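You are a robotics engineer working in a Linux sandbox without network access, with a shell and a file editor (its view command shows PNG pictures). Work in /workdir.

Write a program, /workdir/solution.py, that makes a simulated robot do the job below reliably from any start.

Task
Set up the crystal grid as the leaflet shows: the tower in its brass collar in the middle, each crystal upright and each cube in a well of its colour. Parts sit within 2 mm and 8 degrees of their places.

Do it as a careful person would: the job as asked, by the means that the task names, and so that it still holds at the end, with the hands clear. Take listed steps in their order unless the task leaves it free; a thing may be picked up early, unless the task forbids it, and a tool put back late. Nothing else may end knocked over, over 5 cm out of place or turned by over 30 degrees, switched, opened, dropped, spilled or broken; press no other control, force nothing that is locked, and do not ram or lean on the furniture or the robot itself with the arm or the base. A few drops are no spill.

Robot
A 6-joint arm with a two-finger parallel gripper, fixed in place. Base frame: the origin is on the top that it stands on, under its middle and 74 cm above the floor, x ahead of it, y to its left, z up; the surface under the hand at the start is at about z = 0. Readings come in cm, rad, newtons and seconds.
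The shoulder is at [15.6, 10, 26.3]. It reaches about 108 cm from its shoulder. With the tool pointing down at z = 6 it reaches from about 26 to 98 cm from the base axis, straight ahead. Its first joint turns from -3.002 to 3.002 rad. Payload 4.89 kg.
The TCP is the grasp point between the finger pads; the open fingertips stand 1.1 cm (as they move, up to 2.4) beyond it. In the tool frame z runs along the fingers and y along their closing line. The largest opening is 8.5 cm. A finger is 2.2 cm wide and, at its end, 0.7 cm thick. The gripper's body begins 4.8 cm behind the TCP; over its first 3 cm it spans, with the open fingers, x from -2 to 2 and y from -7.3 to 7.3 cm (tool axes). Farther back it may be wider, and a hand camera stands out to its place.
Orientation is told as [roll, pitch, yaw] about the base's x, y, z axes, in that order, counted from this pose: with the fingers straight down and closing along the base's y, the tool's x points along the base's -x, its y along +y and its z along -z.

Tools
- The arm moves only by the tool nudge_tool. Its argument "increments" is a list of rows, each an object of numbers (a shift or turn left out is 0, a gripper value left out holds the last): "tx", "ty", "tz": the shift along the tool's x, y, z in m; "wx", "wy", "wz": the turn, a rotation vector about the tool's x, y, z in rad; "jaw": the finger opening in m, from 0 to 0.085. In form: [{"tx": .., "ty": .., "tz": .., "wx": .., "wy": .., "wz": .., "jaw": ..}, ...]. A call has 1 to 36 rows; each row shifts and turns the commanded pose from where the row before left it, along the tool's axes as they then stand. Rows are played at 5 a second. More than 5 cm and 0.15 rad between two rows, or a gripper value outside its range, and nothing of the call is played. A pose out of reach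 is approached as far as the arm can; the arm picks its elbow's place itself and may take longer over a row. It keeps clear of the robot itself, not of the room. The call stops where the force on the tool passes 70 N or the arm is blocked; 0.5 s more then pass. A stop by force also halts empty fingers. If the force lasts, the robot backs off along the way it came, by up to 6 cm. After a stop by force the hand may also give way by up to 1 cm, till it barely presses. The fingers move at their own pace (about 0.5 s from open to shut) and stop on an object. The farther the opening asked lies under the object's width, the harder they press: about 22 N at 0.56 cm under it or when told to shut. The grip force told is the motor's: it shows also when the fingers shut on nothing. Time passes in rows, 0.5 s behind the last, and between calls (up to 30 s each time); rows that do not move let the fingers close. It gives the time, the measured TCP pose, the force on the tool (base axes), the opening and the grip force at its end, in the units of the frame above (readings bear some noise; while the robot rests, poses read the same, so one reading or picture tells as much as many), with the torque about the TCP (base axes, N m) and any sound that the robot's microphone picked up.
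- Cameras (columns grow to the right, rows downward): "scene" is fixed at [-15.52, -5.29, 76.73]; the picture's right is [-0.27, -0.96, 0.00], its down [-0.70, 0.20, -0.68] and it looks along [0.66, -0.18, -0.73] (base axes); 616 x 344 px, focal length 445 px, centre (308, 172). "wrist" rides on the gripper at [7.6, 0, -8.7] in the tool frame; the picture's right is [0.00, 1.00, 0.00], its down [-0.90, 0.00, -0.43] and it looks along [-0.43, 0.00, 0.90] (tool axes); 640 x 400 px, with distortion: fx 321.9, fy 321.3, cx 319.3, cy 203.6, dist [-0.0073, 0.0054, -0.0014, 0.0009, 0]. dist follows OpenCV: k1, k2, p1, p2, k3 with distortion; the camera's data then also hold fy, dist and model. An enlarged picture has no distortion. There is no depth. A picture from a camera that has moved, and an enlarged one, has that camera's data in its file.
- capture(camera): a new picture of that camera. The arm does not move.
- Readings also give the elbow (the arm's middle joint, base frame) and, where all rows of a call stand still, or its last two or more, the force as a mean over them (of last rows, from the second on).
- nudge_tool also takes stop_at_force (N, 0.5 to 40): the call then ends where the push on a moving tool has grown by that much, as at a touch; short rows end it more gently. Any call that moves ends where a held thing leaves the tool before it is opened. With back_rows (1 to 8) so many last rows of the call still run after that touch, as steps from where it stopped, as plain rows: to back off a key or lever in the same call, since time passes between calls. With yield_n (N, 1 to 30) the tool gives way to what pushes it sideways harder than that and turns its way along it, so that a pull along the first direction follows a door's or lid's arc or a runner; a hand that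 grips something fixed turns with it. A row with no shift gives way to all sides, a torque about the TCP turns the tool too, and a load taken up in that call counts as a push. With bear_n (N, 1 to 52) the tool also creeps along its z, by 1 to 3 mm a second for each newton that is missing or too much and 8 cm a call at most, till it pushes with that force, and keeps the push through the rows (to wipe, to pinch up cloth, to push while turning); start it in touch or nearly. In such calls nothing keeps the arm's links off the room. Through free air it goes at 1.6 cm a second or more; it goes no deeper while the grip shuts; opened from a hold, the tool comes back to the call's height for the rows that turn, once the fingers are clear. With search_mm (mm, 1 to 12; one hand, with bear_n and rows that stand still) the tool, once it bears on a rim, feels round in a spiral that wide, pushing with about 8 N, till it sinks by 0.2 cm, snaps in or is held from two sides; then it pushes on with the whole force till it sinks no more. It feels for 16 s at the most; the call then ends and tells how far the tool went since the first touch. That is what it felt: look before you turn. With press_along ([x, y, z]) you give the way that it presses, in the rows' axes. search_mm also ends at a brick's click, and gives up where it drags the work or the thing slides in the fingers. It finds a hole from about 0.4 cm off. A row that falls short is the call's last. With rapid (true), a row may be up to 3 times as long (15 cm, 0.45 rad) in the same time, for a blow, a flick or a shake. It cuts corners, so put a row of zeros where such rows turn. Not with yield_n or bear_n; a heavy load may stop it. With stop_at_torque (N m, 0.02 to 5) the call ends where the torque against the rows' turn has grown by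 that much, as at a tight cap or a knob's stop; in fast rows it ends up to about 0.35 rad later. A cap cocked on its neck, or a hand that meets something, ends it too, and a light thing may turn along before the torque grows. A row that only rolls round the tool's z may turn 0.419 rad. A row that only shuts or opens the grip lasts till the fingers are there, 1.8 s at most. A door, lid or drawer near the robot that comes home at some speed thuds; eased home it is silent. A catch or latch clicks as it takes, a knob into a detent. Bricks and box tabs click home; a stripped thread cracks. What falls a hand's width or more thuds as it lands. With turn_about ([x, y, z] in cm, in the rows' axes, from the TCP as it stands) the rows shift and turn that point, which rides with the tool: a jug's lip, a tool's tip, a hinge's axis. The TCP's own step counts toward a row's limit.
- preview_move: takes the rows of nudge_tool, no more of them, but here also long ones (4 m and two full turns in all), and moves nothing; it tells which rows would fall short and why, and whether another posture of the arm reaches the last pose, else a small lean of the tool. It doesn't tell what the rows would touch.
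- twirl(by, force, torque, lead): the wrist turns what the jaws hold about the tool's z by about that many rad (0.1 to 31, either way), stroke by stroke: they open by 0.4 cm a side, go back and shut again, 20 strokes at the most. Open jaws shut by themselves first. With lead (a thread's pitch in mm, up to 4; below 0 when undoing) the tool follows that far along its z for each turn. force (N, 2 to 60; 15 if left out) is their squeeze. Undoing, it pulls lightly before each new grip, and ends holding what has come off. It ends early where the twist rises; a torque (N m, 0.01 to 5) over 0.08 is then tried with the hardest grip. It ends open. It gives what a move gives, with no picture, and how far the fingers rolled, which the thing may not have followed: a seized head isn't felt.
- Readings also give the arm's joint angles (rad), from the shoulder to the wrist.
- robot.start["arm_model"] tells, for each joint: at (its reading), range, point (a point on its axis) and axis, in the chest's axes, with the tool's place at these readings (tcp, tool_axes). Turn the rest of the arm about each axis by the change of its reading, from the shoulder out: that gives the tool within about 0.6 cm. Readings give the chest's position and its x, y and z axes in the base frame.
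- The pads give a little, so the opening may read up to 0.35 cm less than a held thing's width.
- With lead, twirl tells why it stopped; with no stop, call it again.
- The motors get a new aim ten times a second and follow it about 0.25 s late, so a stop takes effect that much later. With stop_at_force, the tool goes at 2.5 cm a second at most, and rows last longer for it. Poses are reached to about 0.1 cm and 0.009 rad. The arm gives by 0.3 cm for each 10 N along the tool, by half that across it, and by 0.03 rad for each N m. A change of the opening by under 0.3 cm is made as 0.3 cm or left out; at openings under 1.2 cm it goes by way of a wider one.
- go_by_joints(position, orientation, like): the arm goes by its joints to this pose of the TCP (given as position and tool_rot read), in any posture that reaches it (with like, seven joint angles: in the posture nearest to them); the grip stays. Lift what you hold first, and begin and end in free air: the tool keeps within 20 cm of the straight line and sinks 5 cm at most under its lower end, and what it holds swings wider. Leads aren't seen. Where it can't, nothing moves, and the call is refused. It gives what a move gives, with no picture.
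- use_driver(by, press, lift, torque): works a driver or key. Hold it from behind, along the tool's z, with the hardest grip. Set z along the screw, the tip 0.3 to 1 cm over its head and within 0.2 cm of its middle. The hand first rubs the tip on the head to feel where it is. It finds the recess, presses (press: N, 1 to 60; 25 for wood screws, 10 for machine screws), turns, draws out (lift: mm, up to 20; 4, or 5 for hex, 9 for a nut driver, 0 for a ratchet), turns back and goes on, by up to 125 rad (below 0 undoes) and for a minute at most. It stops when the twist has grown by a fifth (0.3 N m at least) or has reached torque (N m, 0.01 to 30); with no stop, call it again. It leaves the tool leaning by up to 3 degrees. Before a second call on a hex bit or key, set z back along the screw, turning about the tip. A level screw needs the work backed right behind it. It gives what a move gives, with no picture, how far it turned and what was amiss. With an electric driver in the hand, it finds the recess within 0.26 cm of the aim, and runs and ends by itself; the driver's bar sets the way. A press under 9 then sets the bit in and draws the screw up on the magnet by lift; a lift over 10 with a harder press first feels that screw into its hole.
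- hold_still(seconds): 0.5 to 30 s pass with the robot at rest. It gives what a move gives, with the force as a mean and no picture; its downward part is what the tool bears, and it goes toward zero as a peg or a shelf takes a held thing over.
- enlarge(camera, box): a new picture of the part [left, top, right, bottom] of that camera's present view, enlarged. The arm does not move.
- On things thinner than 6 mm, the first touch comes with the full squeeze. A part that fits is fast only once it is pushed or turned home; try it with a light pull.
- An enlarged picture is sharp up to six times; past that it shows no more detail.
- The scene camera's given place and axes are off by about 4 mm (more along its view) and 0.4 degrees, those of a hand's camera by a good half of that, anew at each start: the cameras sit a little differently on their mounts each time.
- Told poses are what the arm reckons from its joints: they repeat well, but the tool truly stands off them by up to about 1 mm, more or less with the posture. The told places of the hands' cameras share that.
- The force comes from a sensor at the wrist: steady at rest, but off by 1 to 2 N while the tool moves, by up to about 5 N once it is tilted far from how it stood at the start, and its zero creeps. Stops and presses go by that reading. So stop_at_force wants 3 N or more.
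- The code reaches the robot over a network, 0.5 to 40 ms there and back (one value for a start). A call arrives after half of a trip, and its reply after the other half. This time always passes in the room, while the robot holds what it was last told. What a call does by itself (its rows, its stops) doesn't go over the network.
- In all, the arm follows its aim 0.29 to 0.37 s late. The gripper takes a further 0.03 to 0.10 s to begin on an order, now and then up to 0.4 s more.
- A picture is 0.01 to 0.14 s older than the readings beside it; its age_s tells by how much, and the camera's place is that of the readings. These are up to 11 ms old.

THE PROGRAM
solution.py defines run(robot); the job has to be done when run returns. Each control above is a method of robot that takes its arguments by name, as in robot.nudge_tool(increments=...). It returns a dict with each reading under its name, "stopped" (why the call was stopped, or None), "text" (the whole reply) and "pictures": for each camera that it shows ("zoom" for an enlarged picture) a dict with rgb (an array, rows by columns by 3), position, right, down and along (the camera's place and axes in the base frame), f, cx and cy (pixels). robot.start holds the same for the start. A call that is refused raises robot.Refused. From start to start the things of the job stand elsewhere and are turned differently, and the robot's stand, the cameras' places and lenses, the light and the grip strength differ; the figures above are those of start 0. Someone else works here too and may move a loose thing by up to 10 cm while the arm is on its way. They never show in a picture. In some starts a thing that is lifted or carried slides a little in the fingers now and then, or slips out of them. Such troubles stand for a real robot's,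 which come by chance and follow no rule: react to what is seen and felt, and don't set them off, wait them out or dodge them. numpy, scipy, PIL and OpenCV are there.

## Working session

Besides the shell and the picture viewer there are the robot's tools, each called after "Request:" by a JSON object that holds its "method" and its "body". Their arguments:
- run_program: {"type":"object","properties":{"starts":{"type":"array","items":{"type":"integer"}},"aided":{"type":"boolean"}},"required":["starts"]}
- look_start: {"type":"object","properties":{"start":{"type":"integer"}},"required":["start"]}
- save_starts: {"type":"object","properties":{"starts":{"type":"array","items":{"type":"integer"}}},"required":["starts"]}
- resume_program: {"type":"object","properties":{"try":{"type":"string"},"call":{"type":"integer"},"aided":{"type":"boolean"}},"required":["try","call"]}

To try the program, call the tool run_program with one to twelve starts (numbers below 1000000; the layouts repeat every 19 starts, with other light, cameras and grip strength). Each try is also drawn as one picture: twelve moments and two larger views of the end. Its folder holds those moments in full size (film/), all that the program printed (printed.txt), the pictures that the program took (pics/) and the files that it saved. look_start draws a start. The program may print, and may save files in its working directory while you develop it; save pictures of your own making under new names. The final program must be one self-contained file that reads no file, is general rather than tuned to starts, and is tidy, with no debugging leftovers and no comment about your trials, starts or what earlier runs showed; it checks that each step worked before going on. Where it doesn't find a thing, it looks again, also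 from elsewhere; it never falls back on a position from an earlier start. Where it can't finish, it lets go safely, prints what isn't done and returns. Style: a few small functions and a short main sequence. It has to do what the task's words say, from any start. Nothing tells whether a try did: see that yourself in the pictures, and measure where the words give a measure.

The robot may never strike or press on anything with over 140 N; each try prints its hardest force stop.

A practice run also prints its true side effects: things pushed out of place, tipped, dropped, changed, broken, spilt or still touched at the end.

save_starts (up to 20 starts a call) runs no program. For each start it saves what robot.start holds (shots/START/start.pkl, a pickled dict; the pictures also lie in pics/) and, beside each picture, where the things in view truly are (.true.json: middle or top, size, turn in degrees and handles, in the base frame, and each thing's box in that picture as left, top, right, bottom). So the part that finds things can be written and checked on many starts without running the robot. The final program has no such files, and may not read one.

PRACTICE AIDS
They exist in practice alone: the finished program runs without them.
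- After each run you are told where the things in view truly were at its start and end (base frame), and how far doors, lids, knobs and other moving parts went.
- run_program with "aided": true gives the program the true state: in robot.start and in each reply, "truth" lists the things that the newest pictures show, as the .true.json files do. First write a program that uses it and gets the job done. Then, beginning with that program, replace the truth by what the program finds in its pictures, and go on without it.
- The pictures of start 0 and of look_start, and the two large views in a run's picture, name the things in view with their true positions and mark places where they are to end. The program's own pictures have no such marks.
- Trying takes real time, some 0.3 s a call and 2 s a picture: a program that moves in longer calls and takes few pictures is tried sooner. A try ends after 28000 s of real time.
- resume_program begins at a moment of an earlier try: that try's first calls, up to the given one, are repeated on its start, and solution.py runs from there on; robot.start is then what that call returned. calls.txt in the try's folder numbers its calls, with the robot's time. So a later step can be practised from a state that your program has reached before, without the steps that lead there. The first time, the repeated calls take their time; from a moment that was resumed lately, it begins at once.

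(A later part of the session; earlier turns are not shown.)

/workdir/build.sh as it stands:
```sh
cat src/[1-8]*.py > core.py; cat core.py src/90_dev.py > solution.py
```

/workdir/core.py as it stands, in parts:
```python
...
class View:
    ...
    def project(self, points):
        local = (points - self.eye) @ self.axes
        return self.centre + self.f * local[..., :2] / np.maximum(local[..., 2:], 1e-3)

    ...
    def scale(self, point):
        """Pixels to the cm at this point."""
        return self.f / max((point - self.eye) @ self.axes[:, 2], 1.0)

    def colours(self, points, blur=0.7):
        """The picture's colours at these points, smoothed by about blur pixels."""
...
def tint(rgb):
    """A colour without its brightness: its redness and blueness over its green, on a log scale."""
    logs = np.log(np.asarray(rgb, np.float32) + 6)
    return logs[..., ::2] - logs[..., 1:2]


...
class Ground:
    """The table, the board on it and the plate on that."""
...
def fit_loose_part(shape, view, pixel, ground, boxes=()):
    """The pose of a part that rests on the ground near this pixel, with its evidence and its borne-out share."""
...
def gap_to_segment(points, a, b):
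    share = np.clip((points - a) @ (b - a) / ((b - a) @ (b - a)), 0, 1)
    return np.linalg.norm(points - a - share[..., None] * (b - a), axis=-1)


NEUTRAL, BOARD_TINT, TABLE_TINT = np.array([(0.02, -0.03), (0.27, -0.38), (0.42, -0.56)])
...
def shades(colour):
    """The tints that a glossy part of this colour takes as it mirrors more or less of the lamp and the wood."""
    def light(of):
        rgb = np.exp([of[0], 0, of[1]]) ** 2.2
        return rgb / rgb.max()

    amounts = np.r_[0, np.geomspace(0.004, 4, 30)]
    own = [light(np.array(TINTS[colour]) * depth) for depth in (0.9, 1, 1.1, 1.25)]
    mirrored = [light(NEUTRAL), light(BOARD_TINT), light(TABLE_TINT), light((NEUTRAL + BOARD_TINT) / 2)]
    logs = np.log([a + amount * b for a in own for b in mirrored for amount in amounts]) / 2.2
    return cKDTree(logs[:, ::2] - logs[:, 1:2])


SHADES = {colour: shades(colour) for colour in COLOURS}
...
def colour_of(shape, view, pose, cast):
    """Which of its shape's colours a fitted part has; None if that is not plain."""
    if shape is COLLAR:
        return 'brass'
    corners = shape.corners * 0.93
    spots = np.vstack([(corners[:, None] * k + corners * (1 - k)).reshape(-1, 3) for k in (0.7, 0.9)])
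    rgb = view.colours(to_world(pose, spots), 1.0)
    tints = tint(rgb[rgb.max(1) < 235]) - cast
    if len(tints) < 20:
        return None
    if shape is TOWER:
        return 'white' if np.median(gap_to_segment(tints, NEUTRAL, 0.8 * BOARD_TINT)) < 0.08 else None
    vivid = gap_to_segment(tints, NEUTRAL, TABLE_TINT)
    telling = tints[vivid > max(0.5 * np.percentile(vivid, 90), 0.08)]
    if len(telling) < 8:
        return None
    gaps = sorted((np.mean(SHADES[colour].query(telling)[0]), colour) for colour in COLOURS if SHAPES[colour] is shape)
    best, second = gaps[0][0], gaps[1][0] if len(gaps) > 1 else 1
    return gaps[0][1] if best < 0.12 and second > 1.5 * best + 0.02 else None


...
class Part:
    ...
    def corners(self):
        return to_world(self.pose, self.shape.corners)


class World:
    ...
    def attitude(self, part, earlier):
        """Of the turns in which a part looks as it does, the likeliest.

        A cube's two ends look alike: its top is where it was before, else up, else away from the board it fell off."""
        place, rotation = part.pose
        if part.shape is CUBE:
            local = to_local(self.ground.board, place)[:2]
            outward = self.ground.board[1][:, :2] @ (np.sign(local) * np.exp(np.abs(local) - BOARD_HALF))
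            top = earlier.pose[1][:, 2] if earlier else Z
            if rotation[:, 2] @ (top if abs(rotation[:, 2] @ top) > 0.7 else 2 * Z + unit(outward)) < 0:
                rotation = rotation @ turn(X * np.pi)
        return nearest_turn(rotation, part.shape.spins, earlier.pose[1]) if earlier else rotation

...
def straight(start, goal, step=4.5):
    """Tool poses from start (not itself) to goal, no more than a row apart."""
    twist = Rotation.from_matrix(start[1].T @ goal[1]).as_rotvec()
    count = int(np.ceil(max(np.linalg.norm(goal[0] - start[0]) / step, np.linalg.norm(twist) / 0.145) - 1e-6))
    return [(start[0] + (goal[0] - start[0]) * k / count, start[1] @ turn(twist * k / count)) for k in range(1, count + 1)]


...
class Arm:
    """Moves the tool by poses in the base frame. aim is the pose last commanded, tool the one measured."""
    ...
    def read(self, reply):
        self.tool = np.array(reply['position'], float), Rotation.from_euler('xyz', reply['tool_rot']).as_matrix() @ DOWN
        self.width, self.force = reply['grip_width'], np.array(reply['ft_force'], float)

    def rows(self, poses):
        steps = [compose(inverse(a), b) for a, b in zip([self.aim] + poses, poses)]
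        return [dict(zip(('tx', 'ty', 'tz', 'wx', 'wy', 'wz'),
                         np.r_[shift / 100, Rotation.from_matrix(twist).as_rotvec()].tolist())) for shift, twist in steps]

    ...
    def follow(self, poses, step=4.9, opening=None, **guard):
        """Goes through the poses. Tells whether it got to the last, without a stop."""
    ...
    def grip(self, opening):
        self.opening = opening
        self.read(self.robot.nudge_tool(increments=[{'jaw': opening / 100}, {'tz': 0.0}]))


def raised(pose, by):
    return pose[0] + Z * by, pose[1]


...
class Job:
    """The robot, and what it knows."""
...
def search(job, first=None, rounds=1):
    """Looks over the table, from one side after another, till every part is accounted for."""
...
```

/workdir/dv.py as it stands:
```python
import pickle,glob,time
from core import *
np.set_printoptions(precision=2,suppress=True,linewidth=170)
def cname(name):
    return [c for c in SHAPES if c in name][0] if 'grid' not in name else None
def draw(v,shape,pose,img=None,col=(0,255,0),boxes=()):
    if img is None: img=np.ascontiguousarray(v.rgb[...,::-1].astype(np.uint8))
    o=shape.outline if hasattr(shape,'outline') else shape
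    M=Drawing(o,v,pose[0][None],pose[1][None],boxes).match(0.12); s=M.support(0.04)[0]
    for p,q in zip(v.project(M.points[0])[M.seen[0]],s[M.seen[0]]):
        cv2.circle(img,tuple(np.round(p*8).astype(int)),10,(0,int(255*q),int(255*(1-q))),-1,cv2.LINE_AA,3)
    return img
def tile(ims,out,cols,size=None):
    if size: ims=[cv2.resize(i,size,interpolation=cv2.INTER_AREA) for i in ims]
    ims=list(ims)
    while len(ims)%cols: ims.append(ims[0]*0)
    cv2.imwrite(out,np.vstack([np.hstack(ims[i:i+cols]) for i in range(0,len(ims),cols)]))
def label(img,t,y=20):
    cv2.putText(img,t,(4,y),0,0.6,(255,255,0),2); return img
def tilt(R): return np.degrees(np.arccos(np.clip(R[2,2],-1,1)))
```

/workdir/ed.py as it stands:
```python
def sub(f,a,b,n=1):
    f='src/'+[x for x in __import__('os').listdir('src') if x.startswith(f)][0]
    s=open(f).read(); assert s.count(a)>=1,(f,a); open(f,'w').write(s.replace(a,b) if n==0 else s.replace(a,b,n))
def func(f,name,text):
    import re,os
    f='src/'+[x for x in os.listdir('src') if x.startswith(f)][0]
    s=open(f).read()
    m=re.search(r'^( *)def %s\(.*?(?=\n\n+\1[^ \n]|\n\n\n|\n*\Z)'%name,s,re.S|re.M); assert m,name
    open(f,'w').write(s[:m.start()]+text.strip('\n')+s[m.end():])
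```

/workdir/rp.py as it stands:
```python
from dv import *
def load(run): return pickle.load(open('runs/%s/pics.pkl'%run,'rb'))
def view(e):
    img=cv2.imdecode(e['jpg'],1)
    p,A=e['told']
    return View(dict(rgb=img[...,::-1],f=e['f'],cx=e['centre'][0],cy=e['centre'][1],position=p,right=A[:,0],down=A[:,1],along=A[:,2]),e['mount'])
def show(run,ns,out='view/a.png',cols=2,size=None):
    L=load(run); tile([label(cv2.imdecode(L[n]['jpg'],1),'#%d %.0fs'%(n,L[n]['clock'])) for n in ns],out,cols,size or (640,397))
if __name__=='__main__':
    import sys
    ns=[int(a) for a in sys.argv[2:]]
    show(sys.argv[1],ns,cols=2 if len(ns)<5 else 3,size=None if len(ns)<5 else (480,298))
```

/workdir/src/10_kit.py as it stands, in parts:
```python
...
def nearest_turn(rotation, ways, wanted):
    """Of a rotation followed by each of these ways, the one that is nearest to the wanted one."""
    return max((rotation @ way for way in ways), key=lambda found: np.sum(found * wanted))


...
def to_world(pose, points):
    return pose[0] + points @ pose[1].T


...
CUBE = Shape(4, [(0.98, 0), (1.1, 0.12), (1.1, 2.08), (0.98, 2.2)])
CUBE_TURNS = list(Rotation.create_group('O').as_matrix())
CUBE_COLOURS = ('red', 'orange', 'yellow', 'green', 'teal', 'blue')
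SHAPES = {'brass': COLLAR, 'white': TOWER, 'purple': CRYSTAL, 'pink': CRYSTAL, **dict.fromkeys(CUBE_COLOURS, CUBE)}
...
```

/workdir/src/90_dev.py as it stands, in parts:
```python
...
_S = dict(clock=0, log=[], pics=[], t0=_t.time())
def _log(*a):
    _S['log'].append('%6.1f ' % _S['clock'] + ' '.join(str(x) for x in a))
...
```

```bash
cd /workdir && python - <<'E'
from rp import *
for n in (112,118):
    e=load('022_start45')[n]; v=view(e); G=Ground(e['plate'])
    pose,ev,sh=fit_loose_part(CUBE,v,v.project(np.array([9.9,-38.6,1.1])),G)
    shape=CUBE; corners = shape.corners * 0.93
    spots = np.vstack([(corners[:, None] * k + corners * (1 - k)).reshape(-1, 3) for k in (0.7, 0.9)])
    rgb=v.colours(to_world(pose,spots),1.0); t=tint(rgb)-e['cast']
    print(pose[0],ev,sh,np.percentile(rgb,[10,50,90],axis=0),np.percentile(t,[10,50,90],axis=0),colour_of(CUBE,v,pose,e['cast']))
    vivid = gap_to_segment(t, NEUTRAL, TABLE_TINT); tel=t[vivid>0.5*np.percentile(vivid,90)]
    print({c:np.mean(SHADES[c].query(tel)[0]).round(2) for c in CUBE_COLOURS})
E
```

```text
[  9.93 -38.59   1.11] 7.597804838044334 0.9323644827094011 [[16.18 59.38 47.23]
 [21.32 76.5  69.8 ]
 [46.   78.24 71.45]] [[-1.33 -0.23]
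 [-1.11 -0.13]
 [-0.17 -0.12]] None
{'red': np.float64(1.24), 'orange': np.float64(1.22), 'yellow': np.float64(1.18), 'green': np.float64(0.7), 'teal': np.float64(0.14), 'blue': np.float64(1.13)}
[  9.88 -38.62   1.11] 7.396157574322523 0.9253483735023442 [[16.68 61.32 48.79]
 [21.9  76.68 70.13]
 [46.41 78.74 71.94]] [[-1.31 -0.23]
 [-1.09 -0.13]
 [-0.22 -0.12]] None
{'red': np.float64(1.23), 'orange': np.float64(1.21), 'yellow': np.float64(1.16), 'green': np.float64(0.69), 'teal': np.float64(0.13), 'blue': np.float64(1.11)}
```

```bash
cd /workdir && python - <<'E'
from ed import *
sub('40',"for depth in (0.9, 1, 1.1, 1.25)]","for depth in (0.9, 1, 1.1, 1.25, 1.45)]")
sub('40',"if best < 0.12 and second > 1.5 * best + 0.02 else None","if best < 0.2 and second > max(1.5 * best + 0.02, 3 * best - 0.15) else None")
sub('50','''        A cube's two ends look alike: its top is where it was before, else up, else away from the board it fell off."""
        place, rotation = part.pose
''','''        A cube's two ends look alike: its top is where it was before, else up, else away from the board it fell off."""
        place, rotation = part.pose
        if part.shape is CUBE and earlier and earlier.tries and np.linalg.norm(place - earlier.pose[0]) < 0.8:
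            return nearest_turn(rotation, CUBE_TURNS, earlier.pose[1])
''')
E
sh build.sh; cat > t_col2.py <<'E'
from rp import *
import re,glob,collections
R=collections.Counter(); bad=[]
for d in sorted(glob.glob('runs/02[02]*')+glob.glob('runs/014*')):
    L=pickle.load(open(d+'/pics.pkl','rb'))
    for l in open(d+'/log.txt'):
        m=re.search(r' id #(\d+) \w+ \[(.*?)\] -> (\w+) ',l)
        if not m: continue
        n=int(m[1]); e=L[n]
        if m[3]=='None':
            pt=np.array(m[2].split(),float); v=view(e)
            t=[t for t in e['truth'] if cname(t['name']) and np.linalg.norm(v.project(np.array(t['centre']))-v.project(pt))/v.scale(pt)<2.5]
            if t: bad.append((d[5:],n,t[0]['name'],t[0].get('tilt'),l.split('None None')[1].strip()))
            continue
        place=np.array(re.search(r'-> \w+ \[(.*?)\]',l)[1].split(),float)
        nxt=[p for x in L[n+1:n+12] for c,p,w in x['parts'] if c==m[3] and np.linalg.norm(p[0]-place)<0.02]
        t=min([t for t in e['truth'] if cname(t['name'])],key=lambda t:np.linalg.norm(place-t['centre']))
        if np.linalg.norm(place-t['centre'])>0.5 or cname(t['name'])!=m[3]: print('WRONG',d[5:],n,m[3],place,t['name'],t['centre'])
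        if nxt: c=colour_of(SHAPES[m[3]],view(e),nxt[0],e['cast']); R[c==m[3],c is None]+=1
print(R); print(len(bad)); print(*bad,sep='\n')
E
python t_col2.py
```

```text
WRONG 014_start9 89 blue [ 36.64 -11.3    4.43] purple crystal point [43.5, -11.7, 4.3]
WRONG 014_start9 100 blue [37.54 -9.8   4.21] pink crystal point [41.9, -5.8, 4.3]
WRONG 020_start23 58 white [ 9.06 -5.16  1.6 ] red stone cube [34.8, -8.8, 2.0]
WRONG 020_start23 106 blue [48.49  7.34  3.54] blue stone cube [48.7, 7.6, 3.1]
WRONG 020_start23 108 blue [48.75  7.39  3.75] blue stone cube [48.7, 7.6, 3.1]Traceback (most recent call last):
  File "/workdir/t_col2.py", line 17, in <module>
    t=min([t for t in e['truth'] if cname(t['name'])],key=lambda t:np.linalg.norm(place-t['centre']))
ValueError: min() iterable argument is empty
```

```bash
cd /workdir && sed -i "s/t=min(\[t for t in e\['truth'\] if cname(t\['name'\])\],key/t=min([t for t in e['truth'] if cname(t['name'])] or [dict(name='none white',centre=[0,0,0])],key/" t_col2.py && python t_col2.py; grep -n "id #89 \|id #100 " -B3 -A6 runs/014_start9/log.txt | cut -c1-160
```

```text
WRONG 014_start9 89 blue [ 36.64 -11.3    4.43] purple crystal point [43.5, -11.7, 4.3]
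WRONG 014_start9 100 blue [37.54 -9.8   4.21] pink crystal point [41.9, -5.8, 4.3]
WRONG 020_start23 58 white [ 9.06 -5.16  1.6 ] red stone cube [34.8, -8.8, 2.0]
WRONG 020_start23 106 blue [48.49  7.34  3.54] blue stone cube [48.7, 7.6, 3.1]
WRONG 020_start23 108 blue [48.75  7.39  3.75] blue stone cube [48.7, 7.6, 3.1]
WRONG 020_start23 140 blue [41.64 21.51  1.09] none white [0, 0, 0]
WRONG 020_start23 142 blue [41.51 21.59  1.12] none white [0, 0, 0]
Counter({(True, False): 705, (False, True): 1})
9
('014_start13', 34, 'pink crystal point', 0, '8.4:2/0.49 1.6:-0/0.51 4.9:1/0.44 2.2:-0/0.24')
('014_start16', 22, 'green stone cube', 0, '8.4:-1/0.43 1.6:-4/0.35 4.9:1/0.40 2.2:8/0.61')
('014_start18', 126, 'teal stone cube', 90, '2.2:8/0.93 1.6:-3/0.36 8.4:-2/0.31 4.9:1/0.51')
('014_start18', 127, 'teal stone cube', 90, '2.2:8/0.91 1.6:-4/0.34 8.4:-1/0.26 4.9:1/0.51')
('020_start23', 104, 'blue stone cube', 0, '2.2:6/0.65 1.6:3/0.43 8.4:4/0.53 4.9:3/0.56')
('020_start29', 28, 'brass collar', 0, '1.6:10/0.57 8.4:5/0.52 4.9:4/0.56 2.2:4/0.59')
('022_start45', 112, 'teal stone cube', 90, '2.2:8/0.93 1.6:1/0.36 8.4:2/0.48 4.9:3/0.50')
('022_start45', 118, 'teal stone cube', 90, '2.2:8/0.92 1.6:0/0.34 8.4:2/0.46 4.9:3/0.53')
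('022_start47', 65, 'red stone cube', 90, '2.2:-1/0.34 1.6:-4/0.19 8.4:-3/0.22 4.9:-1/0.39')
149- 215.9   scan #84 missing 
150- 215.9 PLAN teal [ 26.87 -20.25   2.01] y42 t0 well [40.9 -0.   3.1] cost 1.5/0.5 pick [ 27.09 -20.5    4.46] y132 t12 top[-0.1  0.2 -1. ] place [41.13 -0.2
151- 221.2    id #88 teal [ 26.9 -20.3   2. ] -> teal [ 26.84 -20.19   2.  ] y42 t0 2.2:8/0.93
152: 221.2    id #89 blue [ 37.7 -12.2   4.2] -> blue [ 36.64 -11.3    4.43] y14 t0 2.2:5/0.68 1.6:3/0.44 8.4:3/0.58 4.9:4/0.60
153- 221.2    id #90 blue [37.1 -9.4  4.2] -> None None 2.2:3/0.70 1.6:1/0.39 8.4:3/0.50 4.9:1/0.51
154- 221.2    id #91 pink [41.3 -8.4  4.2] -> None None 4.9:1/0.66 1.6:2/0.45 8.4:2/0.58 2.2:1/0.74
155- 221.2    id #92 pink [ 48.  -15.3   4.2] -> None None 4.9:2/0.45 1.6:2/0.42 8.4:2/0.47 2.2:2/0.51
156- 221.2    id #93 red [ 43.8 -16.    4.2] -> None None 2.2:3/0.53 1.6:2/0.37 8.4:2/0.47 4.9:2/0.47
157- 221.2   scan #87 missing 
158- 234.2    follow True {'stop_at_force': 6} err [0.02 0.02 0.  ] F [-0.4 -0.3  0.1] w 3.84
--
166- 243.4   insert True
167- 247.1    seat #98 teal 1 [-0.06  0.02  0.  ] [  0.04   0.06 -89.96] ev 8.3 sh 0.86 alt 7.6
168- 247.1 PLAN blue [ 36.64 -11.3    4.43] y14 t0 well [37.9 -9.8  3.2] cost 0.1/0.0 pick [ 36.64 -11.3    6.71] y104 t0 place [37.94 -9.8   5.43] y104 t0 open
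169: 249.2    id #100 blue [ 36.6 -11.3   4.4] -> blue [37.54 -9.8   4.21] y14 t0 2.2:4/0.74 1.6:1/0.40 8.4:4/0.48 4.9:5/0.58
170- 249.2    id #101 blue [ 22.8 -17.1   2.4] -> blue [ 22.68 -17.27   1.99] y92 t0 2.2:11/0.93
171- 249.2   scan #99 missing 
172- 249.2 TROUBLE the part does not lie as it did
173- 252.3 PLAN blue [ 22.68 -17.27   1.99] y2 t0 well [37.9 -9.8  3.2] cost 3.0/1.2 pick [ 22.7  -17.91   4.51] y92 t24 top[-0.   0.4 -0.9] place [38.56 -9.65 
174- 254.2    id #103 blue [ 22.7 -17.3   2. ] -> blue [ 22.82 -17.62   2.  ] y2 t0 2.2:9/0.94
175- 254.2   scan #102 missing 
```

```bash
cd /workdir && cat > src/95_stress.py <<'E'

# ---- dev stress: drops at random
_init = Job.__init__
def _init2(job, robot):
    _init(job, robot); _S['job'] = job; _S['drops'] = 0
    _S['rng'] = np.random.default_rng(int(job.lens.rgb.sum()) % 100000)
Job.__init__ = _init2
_follow0 = Arm.follow
def _follow2(arm, poses, step=4.9, opening=None, **guard):
    job, rng = _S['job'], _S['rng']
    if job.load and not guard and arm.opening == 0 and arm.width > 1.5 and poses and _S['drops'] < 9:
        full = [pose for a, b in zip([arm.aim] + poses, poses) for pose in straight(a, b, step)]
        p = (0.3 if len(full) > 3 else 0.06) * (0.5 if job.load[0] is CUBE else 1.0 if job.part.tries < 3 else 0.3)
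        if full and rng.random() < p:
            k = int(rng.integers(min(1, len(full) - 1), len(full)))
            way = full[:k + 3][:36]; rows = arm.rows(way); rows[min(k, len(rows) - 1)]['jaw'] = (arm.width + 1.5) / 100
            arm.read(arm.robot.nudge_tool(increments=rows)); arm.aim = way[-1]
            arm.follow([raised(arm.aim, max(0, 12 - arm.aim[0][2]))]) if False else None
            _S['drops'] += 1; _log('DROP', job.part.colour, full[k][0])
            if arm.aim[0][2] < 14: _follow0(arm, [raised(arm.aim, 14 - arm.aim[0][2])])
            arm.grip(0)
            return False
    return _follow0(arm, poses, step, opening, **guard)
Arm.follow = _follow2
E
cat > build.sh <<'E'
cat src/[1-8]*.py > core.py; cat core.py src/90_dev.py > solution.py
[ "$1" = stress ] && cat src/95_stress.py >> solution.py
true
E
sh build.sh stress; python -c "import solution"
```

```text
(no output)
```

Request:
{"method": "run_program", "body": {"starts": [57,60,61,69,72,75,76,79], "aided": true}}

```text
start 57: the program ran to its end; ended at 995 s after 1054 calls; force stops 0; side effects: none; picture: runs/023_start57/film.png
truly, at the start (base frame, cm): brass collar middle [24.9, -38.3, 1.7], turned -12.0 degrees; white quartz tower middle [73.5, -30.7, 5.1], turned -58.0 degrees; purple crystal point middle [30.0, -29.3, 3.4], turned 45.0 degrees; pink crystal point middle [17.4, -29.0, 3.4], turned 131.0 degrees; purple crystal point middle [81.9, -29.8, 3.4], turned 14.0 degrees; pink crystal point middle [64.4, -36.1, 3.4], turned 137.0 degrees; purple crystal point middle [72.8, -37.0, 3.4], turned 82.0 degrees; pink crystal point middle [13.5, -36.1, 3.4], turned 145.0 degrees; red stone cube middle [22.1, -29.2, 2.0], turned 160.0 degrees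; orange stone cube middle [74.1, -20.1, 1.7], turned -135.0 degrees; yellow stone cube middle [81.1, -24.3, 2.0], turned 51.0 degrees; green stone cube middle [83.5, -35.4, 2.0], turned -40.0 degrees; teal stone cube middle [31.7, -21.2, 2.0], turned 73.0 degrees; blue stone cube middle [25.0, -24.2, 2.0], turned -145.0 degrees; crystal grid plate middle [48.5, -34.0, 1.8], turned -180.0 degrees; crystal grid board middle [48.5, -34.0, 0.5], turned -180.0 degrees
truly, at the end (base frame, cm): brass collar middle [48.5, -34.0, 2.9], turned 0.0 degrees; white quartz tower middle [48.5, -34.0, 6.3], turned -60.0 degrees; purple crystal point middle [42.5, -34.0, 4.3], turned 61.0 degrees; pink crystal point middle [54.5, -34.0, 4.3], turned -179.0 degrees; purple crystal point middle [51.5, -28.8, 4.3], turned 2.0 degrees; pink crystal point middle [45.5, -28.8, 4.3], turned 122.0 degrees; purple crystal point middle [51.5, -39.2, 4.3], turned 120.0 degrees; pink crystal point middle [45.5, -39.2, 4.3], turned -180.0 degrees; red stone cube middle [40.0, -38.9, 3.1], turned 120.0 degrees; orange stone cube middle [48.5, -43.9, 3.1], turned 180.0 degrees; yellow stone cube middle [57.1, -38.9, 3.1], turned 60.0 degrees; green stone cube middle [57.1, -29.0, 3.1], turned -60.0 degrees; teal stone cube middle [48.5, -24.1, 3.1], turned 90.0 degrees; blue stone cube middle [40.0, -29.0, 3.1], turned 150.0 degrees; crystal grid plate middle [48.5, -34.0, 1.8], turned -180.0 degrees; crystal grid board middle [48.5, -34.0, 0.5], turned -180.0 degrees
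All parts sit in their wells.
sim 992 real 1512 cpu 115 pics 410 troubles 8 spots 21

start 60: the program ran to its end; ended at 499 s after 559 calls; force stops 0; side effects: none; picture: runs/023_start60/film.png
truly, at the start (base frame, cm): brass collar middle [12.0, -41.9, 1.7], turned -1.0 degrees; white quartz tower middle [69.6, -36.5, 5.1], turned -148.0 degrees; purple crystal point middle [22.9, -44.9, 3.4], turned -167.0 degrees; pink crystal point middle [18.3, -43.3, 3.4], turned 67.0 degrees; purple crystal point middle [80.7, -37.2, 2.5], turned -156.0 degrees; pink crystal point middle [63.5, -40.3, 3.4], turned 30.0 degrees; purple crystal point middle [76.0, -34.4, 3.4], turned -163.0 degrees; pink crystal point middle [6.3, -35.6, 2.5], turned -4.0 degrees; red stone cube middle [15.2, -27.3, 2.0], turned -124.0 degrees; orange stone cube middle [59.3, -28.2, 2.0], turned 114.0 degrees; yellow stone cube middle [70.4, -30.4, 2.0], turned -67.0 degrees; green stone cube middle [78.1, -29.1, 2.0], turned -49.0 degrees; teal stone cube middle [24.4, -28.1, 2.0], turned 10.0 degrees; blue stone cube middle [20.0, -29.2, 2.0], turned -145.0 degrees; crystal grid plate middle [43.5, -39.0, 1.8], turned -180.0 degrees; crystal grid board middle [43.5, -39.0, 0.5], turned -180.0 degrees
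truly, at the end (base frame, cm): brass collar middle [43.5, -39.0, 2.9], turned 60.0 degrees; white quartz tower middle [43.6, -39.0, 6.3], turned -180.0 degrees; purple crystal point middle [46.5, -33.8, 4.3], turned -119.0 degrees; pink crystal point middle [48.4, -39.8, 3.7], turned 155.0 degrees; purple crystal point middle [46.5, -44.2, 4.3], turned 180.0 degrees; pink crystal point middle [40.5, -44.2, 4.3], turned 0.0 degrees; purple crystal point middle [37.6, -39.0, 4.3], turned 119.0 degrees; pink crystal point middle [40.5, -33.8, 4.3], turned 120.0 degrees; red stone cube middle [34.9, -44.0, 3.1], turned -60.0 degrees; orange stone cube middle [43.6, -48.9, 3.1], turned 90.0 degrees; yellow stone cube middle [52.1, -44.0, 3.1], turned -120.0 degrees; green stone cube middle [52.1, -34.1, 3.1], turned 30.0 degrees; teal stone cube middle [43.6, -29.1, 3.1], turned 0.0 degrees; blue stone cube middle [35.0, -34.0, 3.1], turned -120.0 degrees; crystal grid plate middle [43.5, -39.0, 1.8], turned -180.0 degrees; crystal grid board middle [43.5, -39.0, 0.5], turned -180.0 degrees
Not in their wells: pink
sim 496 real 806 cpu 54 pics 238 troubles 6 spots 2

start 61: the program ran to its end; ended at 380 s after 388 calls; force stops 0; side effects: none; picture: runs/023_start61/film.png
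truly, at the start (base frame, cm): brass collar middle [34.7, -18.9, 1.4], turned -137.0 degrees; white quartz tower middle [86.1, 32.5, 5.1], turned 24.0 degrees; purple crystal point middle [48.0, -8.3, 3.4], turned 153.0 degrees; pink crystal point middle [40.5, -13.1, 3.4], turned -33.0 degrees; purple crystal point middle [74.5, 42.9, 3.4], turned 21.0 degrees; pink crystal point middle [72.1, 23.3, 3.4], turned 125.0 degrees; purple crystal point middle [63.4, 33.5, 3.4], turned -136.0 degrees; pink crystal point middle [42.6, -9.2, 3.4], turned -100.0 degrees; red stone cube middle [34.8, -8.8, 2.0], turned -2.0 degrees; orange stone cube middle [77.3, 26.4, 2.0], turned -121.0 degrees; yellow stone cube middle [75.0, 32.5, 2.0], turned -122.0 degrees; green stone cube middle [62.6, 29.3, 2.0], turned -51.0 degrees; teal stone cube middle [40.0, 5.2, 2.0], turned -111.0 degrees; blue stone cube middle [34.8, 0.6, 2.0], turned -100.0 degrees; crystal grid plate middle [58.3, 10.3, 1.8], turned -135.0 degrees; crystal grid board middle [58.3, 10.3, 0.5], turned -135.0 degrees
truly, at the end (base frame, cm): brass collar middle [58.4, 10.3, 2.9], turned -68.0 degrees; white quartz tower middle [58.3, 10.3, 6.3], turned -7.0 degrees; purple crystal point middle [54.1, 6.0, 4.3], turned 163.0 degrees; pink crystal point middle [52.6, 11.8, 4.3], turned -15.0 degrees; purple crystal point middle [64.1, 8.7, 4.3], turned -15.0 degrees; pink crystal point middle [59.9, 4.5, 4.3], turned 103.0 degrees; purple crystal point middle [56.8, 16.1, 4.3], turned -136.0 degrees; pink crystal point middle [62.6, 14.5, 4.3], turned -76.0 degrees; red stone cube middle [55.8, 0.6, 3.1], turned 75.0 degrees; orange stone cube middle [65.4, 3.2, 3.1], turned -135.0 degrees; yellow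 stone cube middle [67.9, 12.8, 3.1], turned -165.0 degrees; green stone cube middle [60.9, 19.8, 3.1], turned -15.0 degrees; teal stone cube middle [51.4, 17.3, 3.1], turned -135.0 degrees; blue stone cube middle [48.8, 7.7, 3.1], turned -167.0 degrees; crystal grid plate middle [58.3, 10.3, 1.8], turned -135.0 degrees; crystal grid board middle [58.3, 10.3, 0.5], turned -135.0 degrees
All parts sit in their wells.
sim 376 real 611 cpu 32 pics 153 troubles 3 spots 0

start 69: the program ran to its end; ended at 489 s after 510 calls; force stops 0; side effects: none; picture: runs/023_start69/film.png
truly, at the start (base frame, cm): brass collar middle [21.5, -36.7, 1.7], turned -62.0 degrees; white quartz tower middle [77.5, -37.0, 5.1], turned -180.0 degrees; purple crystal point middle [29.4, -32.6, 3.4], turned -142.0 degrees; pink crystal point middle [13.7, -38.0, 3.4], turned -41.0 degrees; purple crystal point middle [80.5, -30.5, 3.4], turned -146.0 degrees; pink crystal point middle [68.8, -31.4, 3.4], turned -113.0 degrees; purple crystal point middle [72.8, -37.1, 3.4], turned 13.0 degrees; pink crystal point middle [22.3, -30.2, 3.4], turned -101.0 degrees; red stone cube middle [16.2, -28.1, 2.0], turned -167.0 degrees; orange stone cube middle [76.9, -23.0, 2.0], turned -129.0 degrees; yellow stone cube middle [83.4, -35.4, 2.0], turned 16.0 degrees; green stone cube middle [82.5, -24.7, 2.0], turned -113.0 degrees; teal stone cube middle [29.9, -22.3, 2.0], turned -50.0 degrees; blue stone cube middle [11.3, -28.6, 1.6], turned 136.0 degrees
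truly, at the end (base frame, cm): brass collar middle [48.6, -34.0, 2.9], turned 0.0 degrees; white quartz tower middle [48.6, -34.0, 6.3], turned 180.0 degrees; purple crystal point middle [51.6, -28.8, 4.3], turned -121.0 degrees; pink crystal point middle [45.5, -28.8, 4.3], turned -1.0 degrees; purple crystal point middle [51.6, -39.2, 4.3], turned -120.0 degrees; pink crystal point middle [54.5, -34.0, 4.3], turned -118.0 degrees; purple crystal point middle [42.5, -34.0, 4.3], turned 1.0 degrees; pink crystal point middle [45.5, -39.2, 4.3], turned -58.0 degrees; red stone cube middle [40.0, -39.0, 3.1], turned -150.0 degrees; orange stone cube middle [48.5, -43.9, 3.1], turned 178.0 degrees; yellow stone cube middle [57.0, -38.9, 3.1], turned -30.0 degrees; green stone cube middle [57.0, -29.0, 3.1], turned -149.0 degrees; teal stone cube middle [48.6, -24.1, 3.1], turned 0.0 degrees; blue stone cube middle [40.0, -29.0, 3.1], turned -119.0 degrees; crystal grid plate middle [48.5, -34.0, 1.8], turned -180.0 degrees; crystal grid board middle [48.5, -34.0, 0.5], turned -180.0 degrees
All parts sit in their wells.
sim 486 real 777 cpu 58 pics 200 troubles 7 spots 1

start 72: the program ran to its end; ended at 1176 s after 1187 calls; force stops 0; side effects: none; picture: runs/023_start72/film.png
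truly, at the start (base frame, cm): brass collar middle [20.8, -36.7, 1.7], turned 154.0 degrees; white quartz tower middle [74.4, -30.4, 5.1], turned 105.0 degrees; purple crystal point middle [32.1, -32.7, 3.4], turned 97.0 degrees; pink crystal point middle [13.6, -35.0, 3.4], turned -63.0 degrees; purple crystal point middle [83.3, -23.6, 3.4], turned -163.0 degrees; pink crystal point middle [69.0, -29.3, 3.4], turned 57.0 degrees; purple crystal point middle [78.2, -23.8, 3.4], turned 124.0 degrees; pink crystal point middle [20.0, -28.0, 3.4], turned -24.0 degrees; red stone cube middle [24.9, -28.5, 2.0], turned 163.0 degrees; orange stone cube middle [65.0, -24.6, 2.0], turned 171.0 degrees; yellow stone cube middle [76.5, -34.8, 2.0], turned 86.0 degrees; green stone cube middle [83.9, -34.6, 2.0], turned -151.0 degrees; teal stone cube middle [32.0, -24.6, 2.0], turned -156.0 degrees; blue stone cube middle [19.5, -23.1, 2.0], turned 125.0 degrees; crystal grid leaflet middle [48.5, -58.0, 13.3], turned -180.0 degrees
truly, at the end (base frame, cm): brass collar middle [48.3, -33.9, 2.9], turned -180.0 degrees; white quartz tower middle [48.3, -34.0, 6.3], turned 60.0 degrees; purple crystal point middle [51.3, -39.1, 4.3], turned 121.0 degrees; pink crystal point middle [45.3, -39.1, 4.3], turned 0.0 degrees; purple crystal point middle [42.2, -33.9, 4.3], turned 180.0 degrees; pink crystal point middle [45.2, -28.7, 4.3], turned 61.0 degrees; purple crystal point middle [51.2, -28.7, 4.3], turned 121.0 degrees; pink crystal point middle [54.2, -33.9, 4.3], turned 0.0 degrees; red stone cube middle [39.7, -38.9, 3.1], turned -150.0 degrees; orange stone cube middle [48.3, -43.7, 3.1], turned -180.0 degrees; yellow stone cube middle [56.8, -38.8, 3.1], turned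 60.0 degrees; green stone cube middle [56.9, -28.9, 3.1], turned -151.0 degrees; teal stone cube middle [48.2, -24.0, 3.1], turned 180.0 degrees; blue stone cube middle [39.7, -29.0, 3.1], turned -30.0 degrees; crystal grid plate middle [48.3, -33.9, 1.8], turned -180.0 degrees; crystal grid board middle [48.5, -34.0, 0.5], turned -180.0 degrees
All parts sit in their wells.
sim 1176 real 1823 cpu 230 pics 506 troubles 17 spots 0

start 75: the program ran to its end; ended at 716 s after 882 calls; force stops 0; side effects: none; picture: runs/023_start75/film.png
truly, at the start (base frame, cm): brass collar middle [54.8, 4.6, 1.7], turned -45.0 degrees; white quartz tower middle [16.0, 42.0, 5.1], turned -23.0 degrees; purple crystal point middle [49.5, 13.6, 3.4], turned -165.0 degrees; pink crystal point middle [46.3, 0.6, 3.4], turned 160.0 degrees; purple crystal point middle [9.8, 38.0, 3.4], turned -105.0 degrees; pink crystal point middle [19.0, 32.0, 3.4], turned 31.0 degrees; purple crystal point middle [6.8, 50.2, 2.5], turned 150.0 degrees; pink crystal point middle [53.4, -6.4, 3.4], turned 19.0 degrees; red stone cube middle [42.7, -2.4, 2.0], turned 52.0 degrees; orange stone cube middle [-0.6, 42.6, 1.6], turned -92.0 degrees; yellow stone cube middle [9.0, 43.9, 2.0], turned 131.0 degrees; green stone cube middle [3.4, 34.4, 2.0], turned -153.0 degrees; teal stone cube middle [61.8, -2.2, 1.1], turned -45.0 degrees; blue stone cube middle [38.9, 0.0, 2.0], turned -159.0 degrees; crystal grid leaflet middle [49.1, 39.9, 13.3], turned -45.0 degrees; crystal grid plate middle [32.2, 23.0, 1.8], turned -45.0 degrees
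truly, at the end (base frame, cm): brass collar middle [32.4, 22.8, 2.9], turned 14.0 degrees; white quartz tower middle [32.3, 22.8, 6.3], turned -46.0 degrees; purple crystal point middle [36.5, 18.5, 4.3], turned -164.0 degrees; pink crystal point middle [38.2, 24.3, 4.3], turned -164.0 degrees; purple crystal point middle [26.5, 21.4, 4.3], turned -167.0 degrees; pink crystal point middle [28.2, 27.2, 4.3], turned 14.0 degrees; purple crystal point middle [34.0, 28.6, 4.3], turned 75.0 degrees; pink crystal point middle [30.6, 17.1, 4.3], turned 72.0 degrees; red stone cube middle [41.9, 20.1, 3.1], turned 73.0 degrees; orange stone cube middle [39.4, 29.7, 3.1], turned 134.0 degrees; yellow stone cube middle [29.9, 32.4, 3.1], turned 104.0 degrees; green stone cube middle [22.8, 25.5, 3.1], turned 164.0 degrees; teal stone cube middle [25.2, 15.9, 3.1], turned -46.0 degrees; blue stone cube middle [34.8, 13.2, 3.1], turned -167.0 degrees; crystal grid plate middle [32.3, 22.8, 1.8], turned -46.0 degrees; crystal grid board middle [32.2, 23.0, 0.5], turned -45.0 degrees
All parts sit in their wells.
sim 712 real 1128 cpu 74 pics 262 troubles 10 spots 7

start 76: the program ran to its end; ended at 410 s after 427 calls; force stops 0; side effects: none; picture: runs/023_start76/film.png
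truly, at the start (base frame, cm): white quartz tower middle [73.5, -30.7, 5.1], turned -58.0 degrees; purple crystal point middle [30.0, -29.3, 3.4], turned 45.0 degrees; pink crystal point middle [17.4, -29.0, 3.4], turned 130.0 degrees; purple crystal point middle [81.9, -29.8, 3.4], turned 14.0 degrees; pink crystal point middle [64.4, -36.1, 3.4], turned 137.0 degrees; purple crystal point middle [72.8, -37.0, 3.4], turned 82.0 degrees; pink crystal point middle [13.5, -36.1, 3.4], turned 145.0 degrees; red stone cube middle [22.1, -29.2, 2.0], turned 159.0 degrees; orange stone cube middle [74.1, -20.1, 1.7], turned -135.0 degrees; yellow stone cube middle [81.1, -24.3, 2.0], turned 51.0 degrees; green stone cube middle [83.5, -35.4, 2.0], turned -40.0 degrees; teal stone cube middle [31.7, -21.2, 2.0], turned 73.0 degrees; blue stone cube middle [25.0, -24.2, 2.0], turned -145.0 degrees; crystal grid plate middle [48.5, -34.0, 1.8], turned 180.0 degrees; crystal grid board middle [48.5, -34.0, 0.5], turned 180.0 degrees; crystal grid leaflet middle [48.5, -58.0, 13.3], turned 180.0 degrees
truly, at the end (base frame, cm): brass collar middle [48.5, -34.1, 2.9], turned 0.0 degrees; white quartz tower middle [48.5, -34.1, 6.3], turned -59.0 degrees; purple crystal point middle [51.5, -39.2, 4.3], turned 59.0 degrees; pink crystal point middle [54.5, -34.0, 4.3], turned -180.0 degrees; purple crystal point middle [51.5, -28.8, 4.3], turned -1.0 degrees; pink crystal point middle [45.5, -39.2, 4.3], turned 121.0 degrees; purple crystal point middle [42.5, -34.0, 4.3], turned 61.0 degrees; pink crystal point middle [45.5, -28.8, 4.3], turned 179.0 degrees; red stone cube middle [40.0, -39.0, 3.1], turned -151.0 degrees; orange stone cube middle [48.5, -43.9, 3.1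], turned 179.0 degrees; yellow stone cube middle [57.0, -38.9, 3.1], turned 60.0 degrees; green stone cube middle [57.1, -29.1, 3.1], turned -60.0 degrees; teal stone cube middle [48.5, -24.1, 3.1], turned 91.0 degrees; blue stone cube middle [40.0, -29.1, 3.1], turned -120.0 degrees; crystal grid plate middle [48.5, -34.0, 1.8], turned 180.0 degrees; crystal grid board middle [48.5, -34.0, 0.5], turned 180.0 degrees
All parts sit in their wells.
sim 406 real 663 cpu 34 pics 166 troubles 4 spots 0

start 79: the program ran to its end; ended at 427 s after 462 calls; force stops 0; side effects: none; picture: runs/023_start79/film.png
truly, at the start (base frame, cm): brass collar middle [12.0, -41.9, 1.7], turned -1.0 degrees; white quartz tower middle [69.6, -36.5, 5.1], turned -148.0 degrees; purple crystal point middle [22.9, -44.9, 3.4], turned -167.0 degrees; pink crystal point middle [18.3, -43.3, 3.4], turned 67.0 degrees; purple crystal point middle [80.7, -37.2, 2.5], turned -156.0 degrees; pink crystal point middle [63.5, -40.3, 3.4], turned 30.0 degrees; purple crystal point middle [76.0, -34.4, 3.4], turned -163.0 degrees; orange stone cube middle [59.3, -28.2, 2.0], turned 114.0 degrees; yellow stone cube middle [70.4, -30.4, 2.0], turned -67.0 degrees; green stone cube middle [78.1, -29.1, 2.0], turned -49.0 degrees; teal stone cube middle [24.4, -28.1, 2.0], turned 10.0 degrees; blue stone cube middle [20.0, -29.2, 2.0], turned -145.0 degrees; crystal grid plate middle [43.5, -39.0, 1.8], turned -180.0 degrees; crystal grid board middle [43.5, -39.0, 0.5], turned -180.0 degrees
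truly, at the end (base frame, cm): brass collar middle [43.5, -39.0, 2.9], turned 60.0 degrees; white quartz tower middle [43.4, -39.0, 6.3], turned -180.0 degrees; purple crystal point middle [46.5, -33.8, 4.3], turned -119.0 degrees; pink crystal point middle [40.5, -33.8, 4.3], turned 120.0 degrees; purple crystal point middle [37.5, -39.0, 4.3], turned -180.0 degrees; pink crystal point middle [40.5, -44.2, 4.3], turned 0.0 degrees; purple crystal point middle [46.5, -44.2, 4.3], turned 178.0 degrees; pink crystal point middle [49.5, -39.0, 4.3], turned 61.0 degrees; red stone cube middle [34.9, -43.9, 3.1], turned -61.0 degrees; orange stone cube middle [43.5, -48.8, 3.1], turned 90.0 degrees; yellow stone cube middle [52.1, -43.9, 3.1], turned 61.0 degrees; green stone cube middle [52.1, -34.0, 3.1], turned -59.0 degrees; teal stone cube middle [43.5, -29.1, 3.1], turned 0.0 degrees; blue stone cube middle [35.0, -34.1, 3.1], turned 59.0 degrees; crystal grid plate middle [43.5, -39.0, 1.8], turned -180.0 degrees; crystal grid board middle [43.5, -39.0, 0.5], turned -180.0 degrees
All parts sit in their wells.
sim 424 real 677 cpu 38 pics 176 troubles 4 spots 2
```

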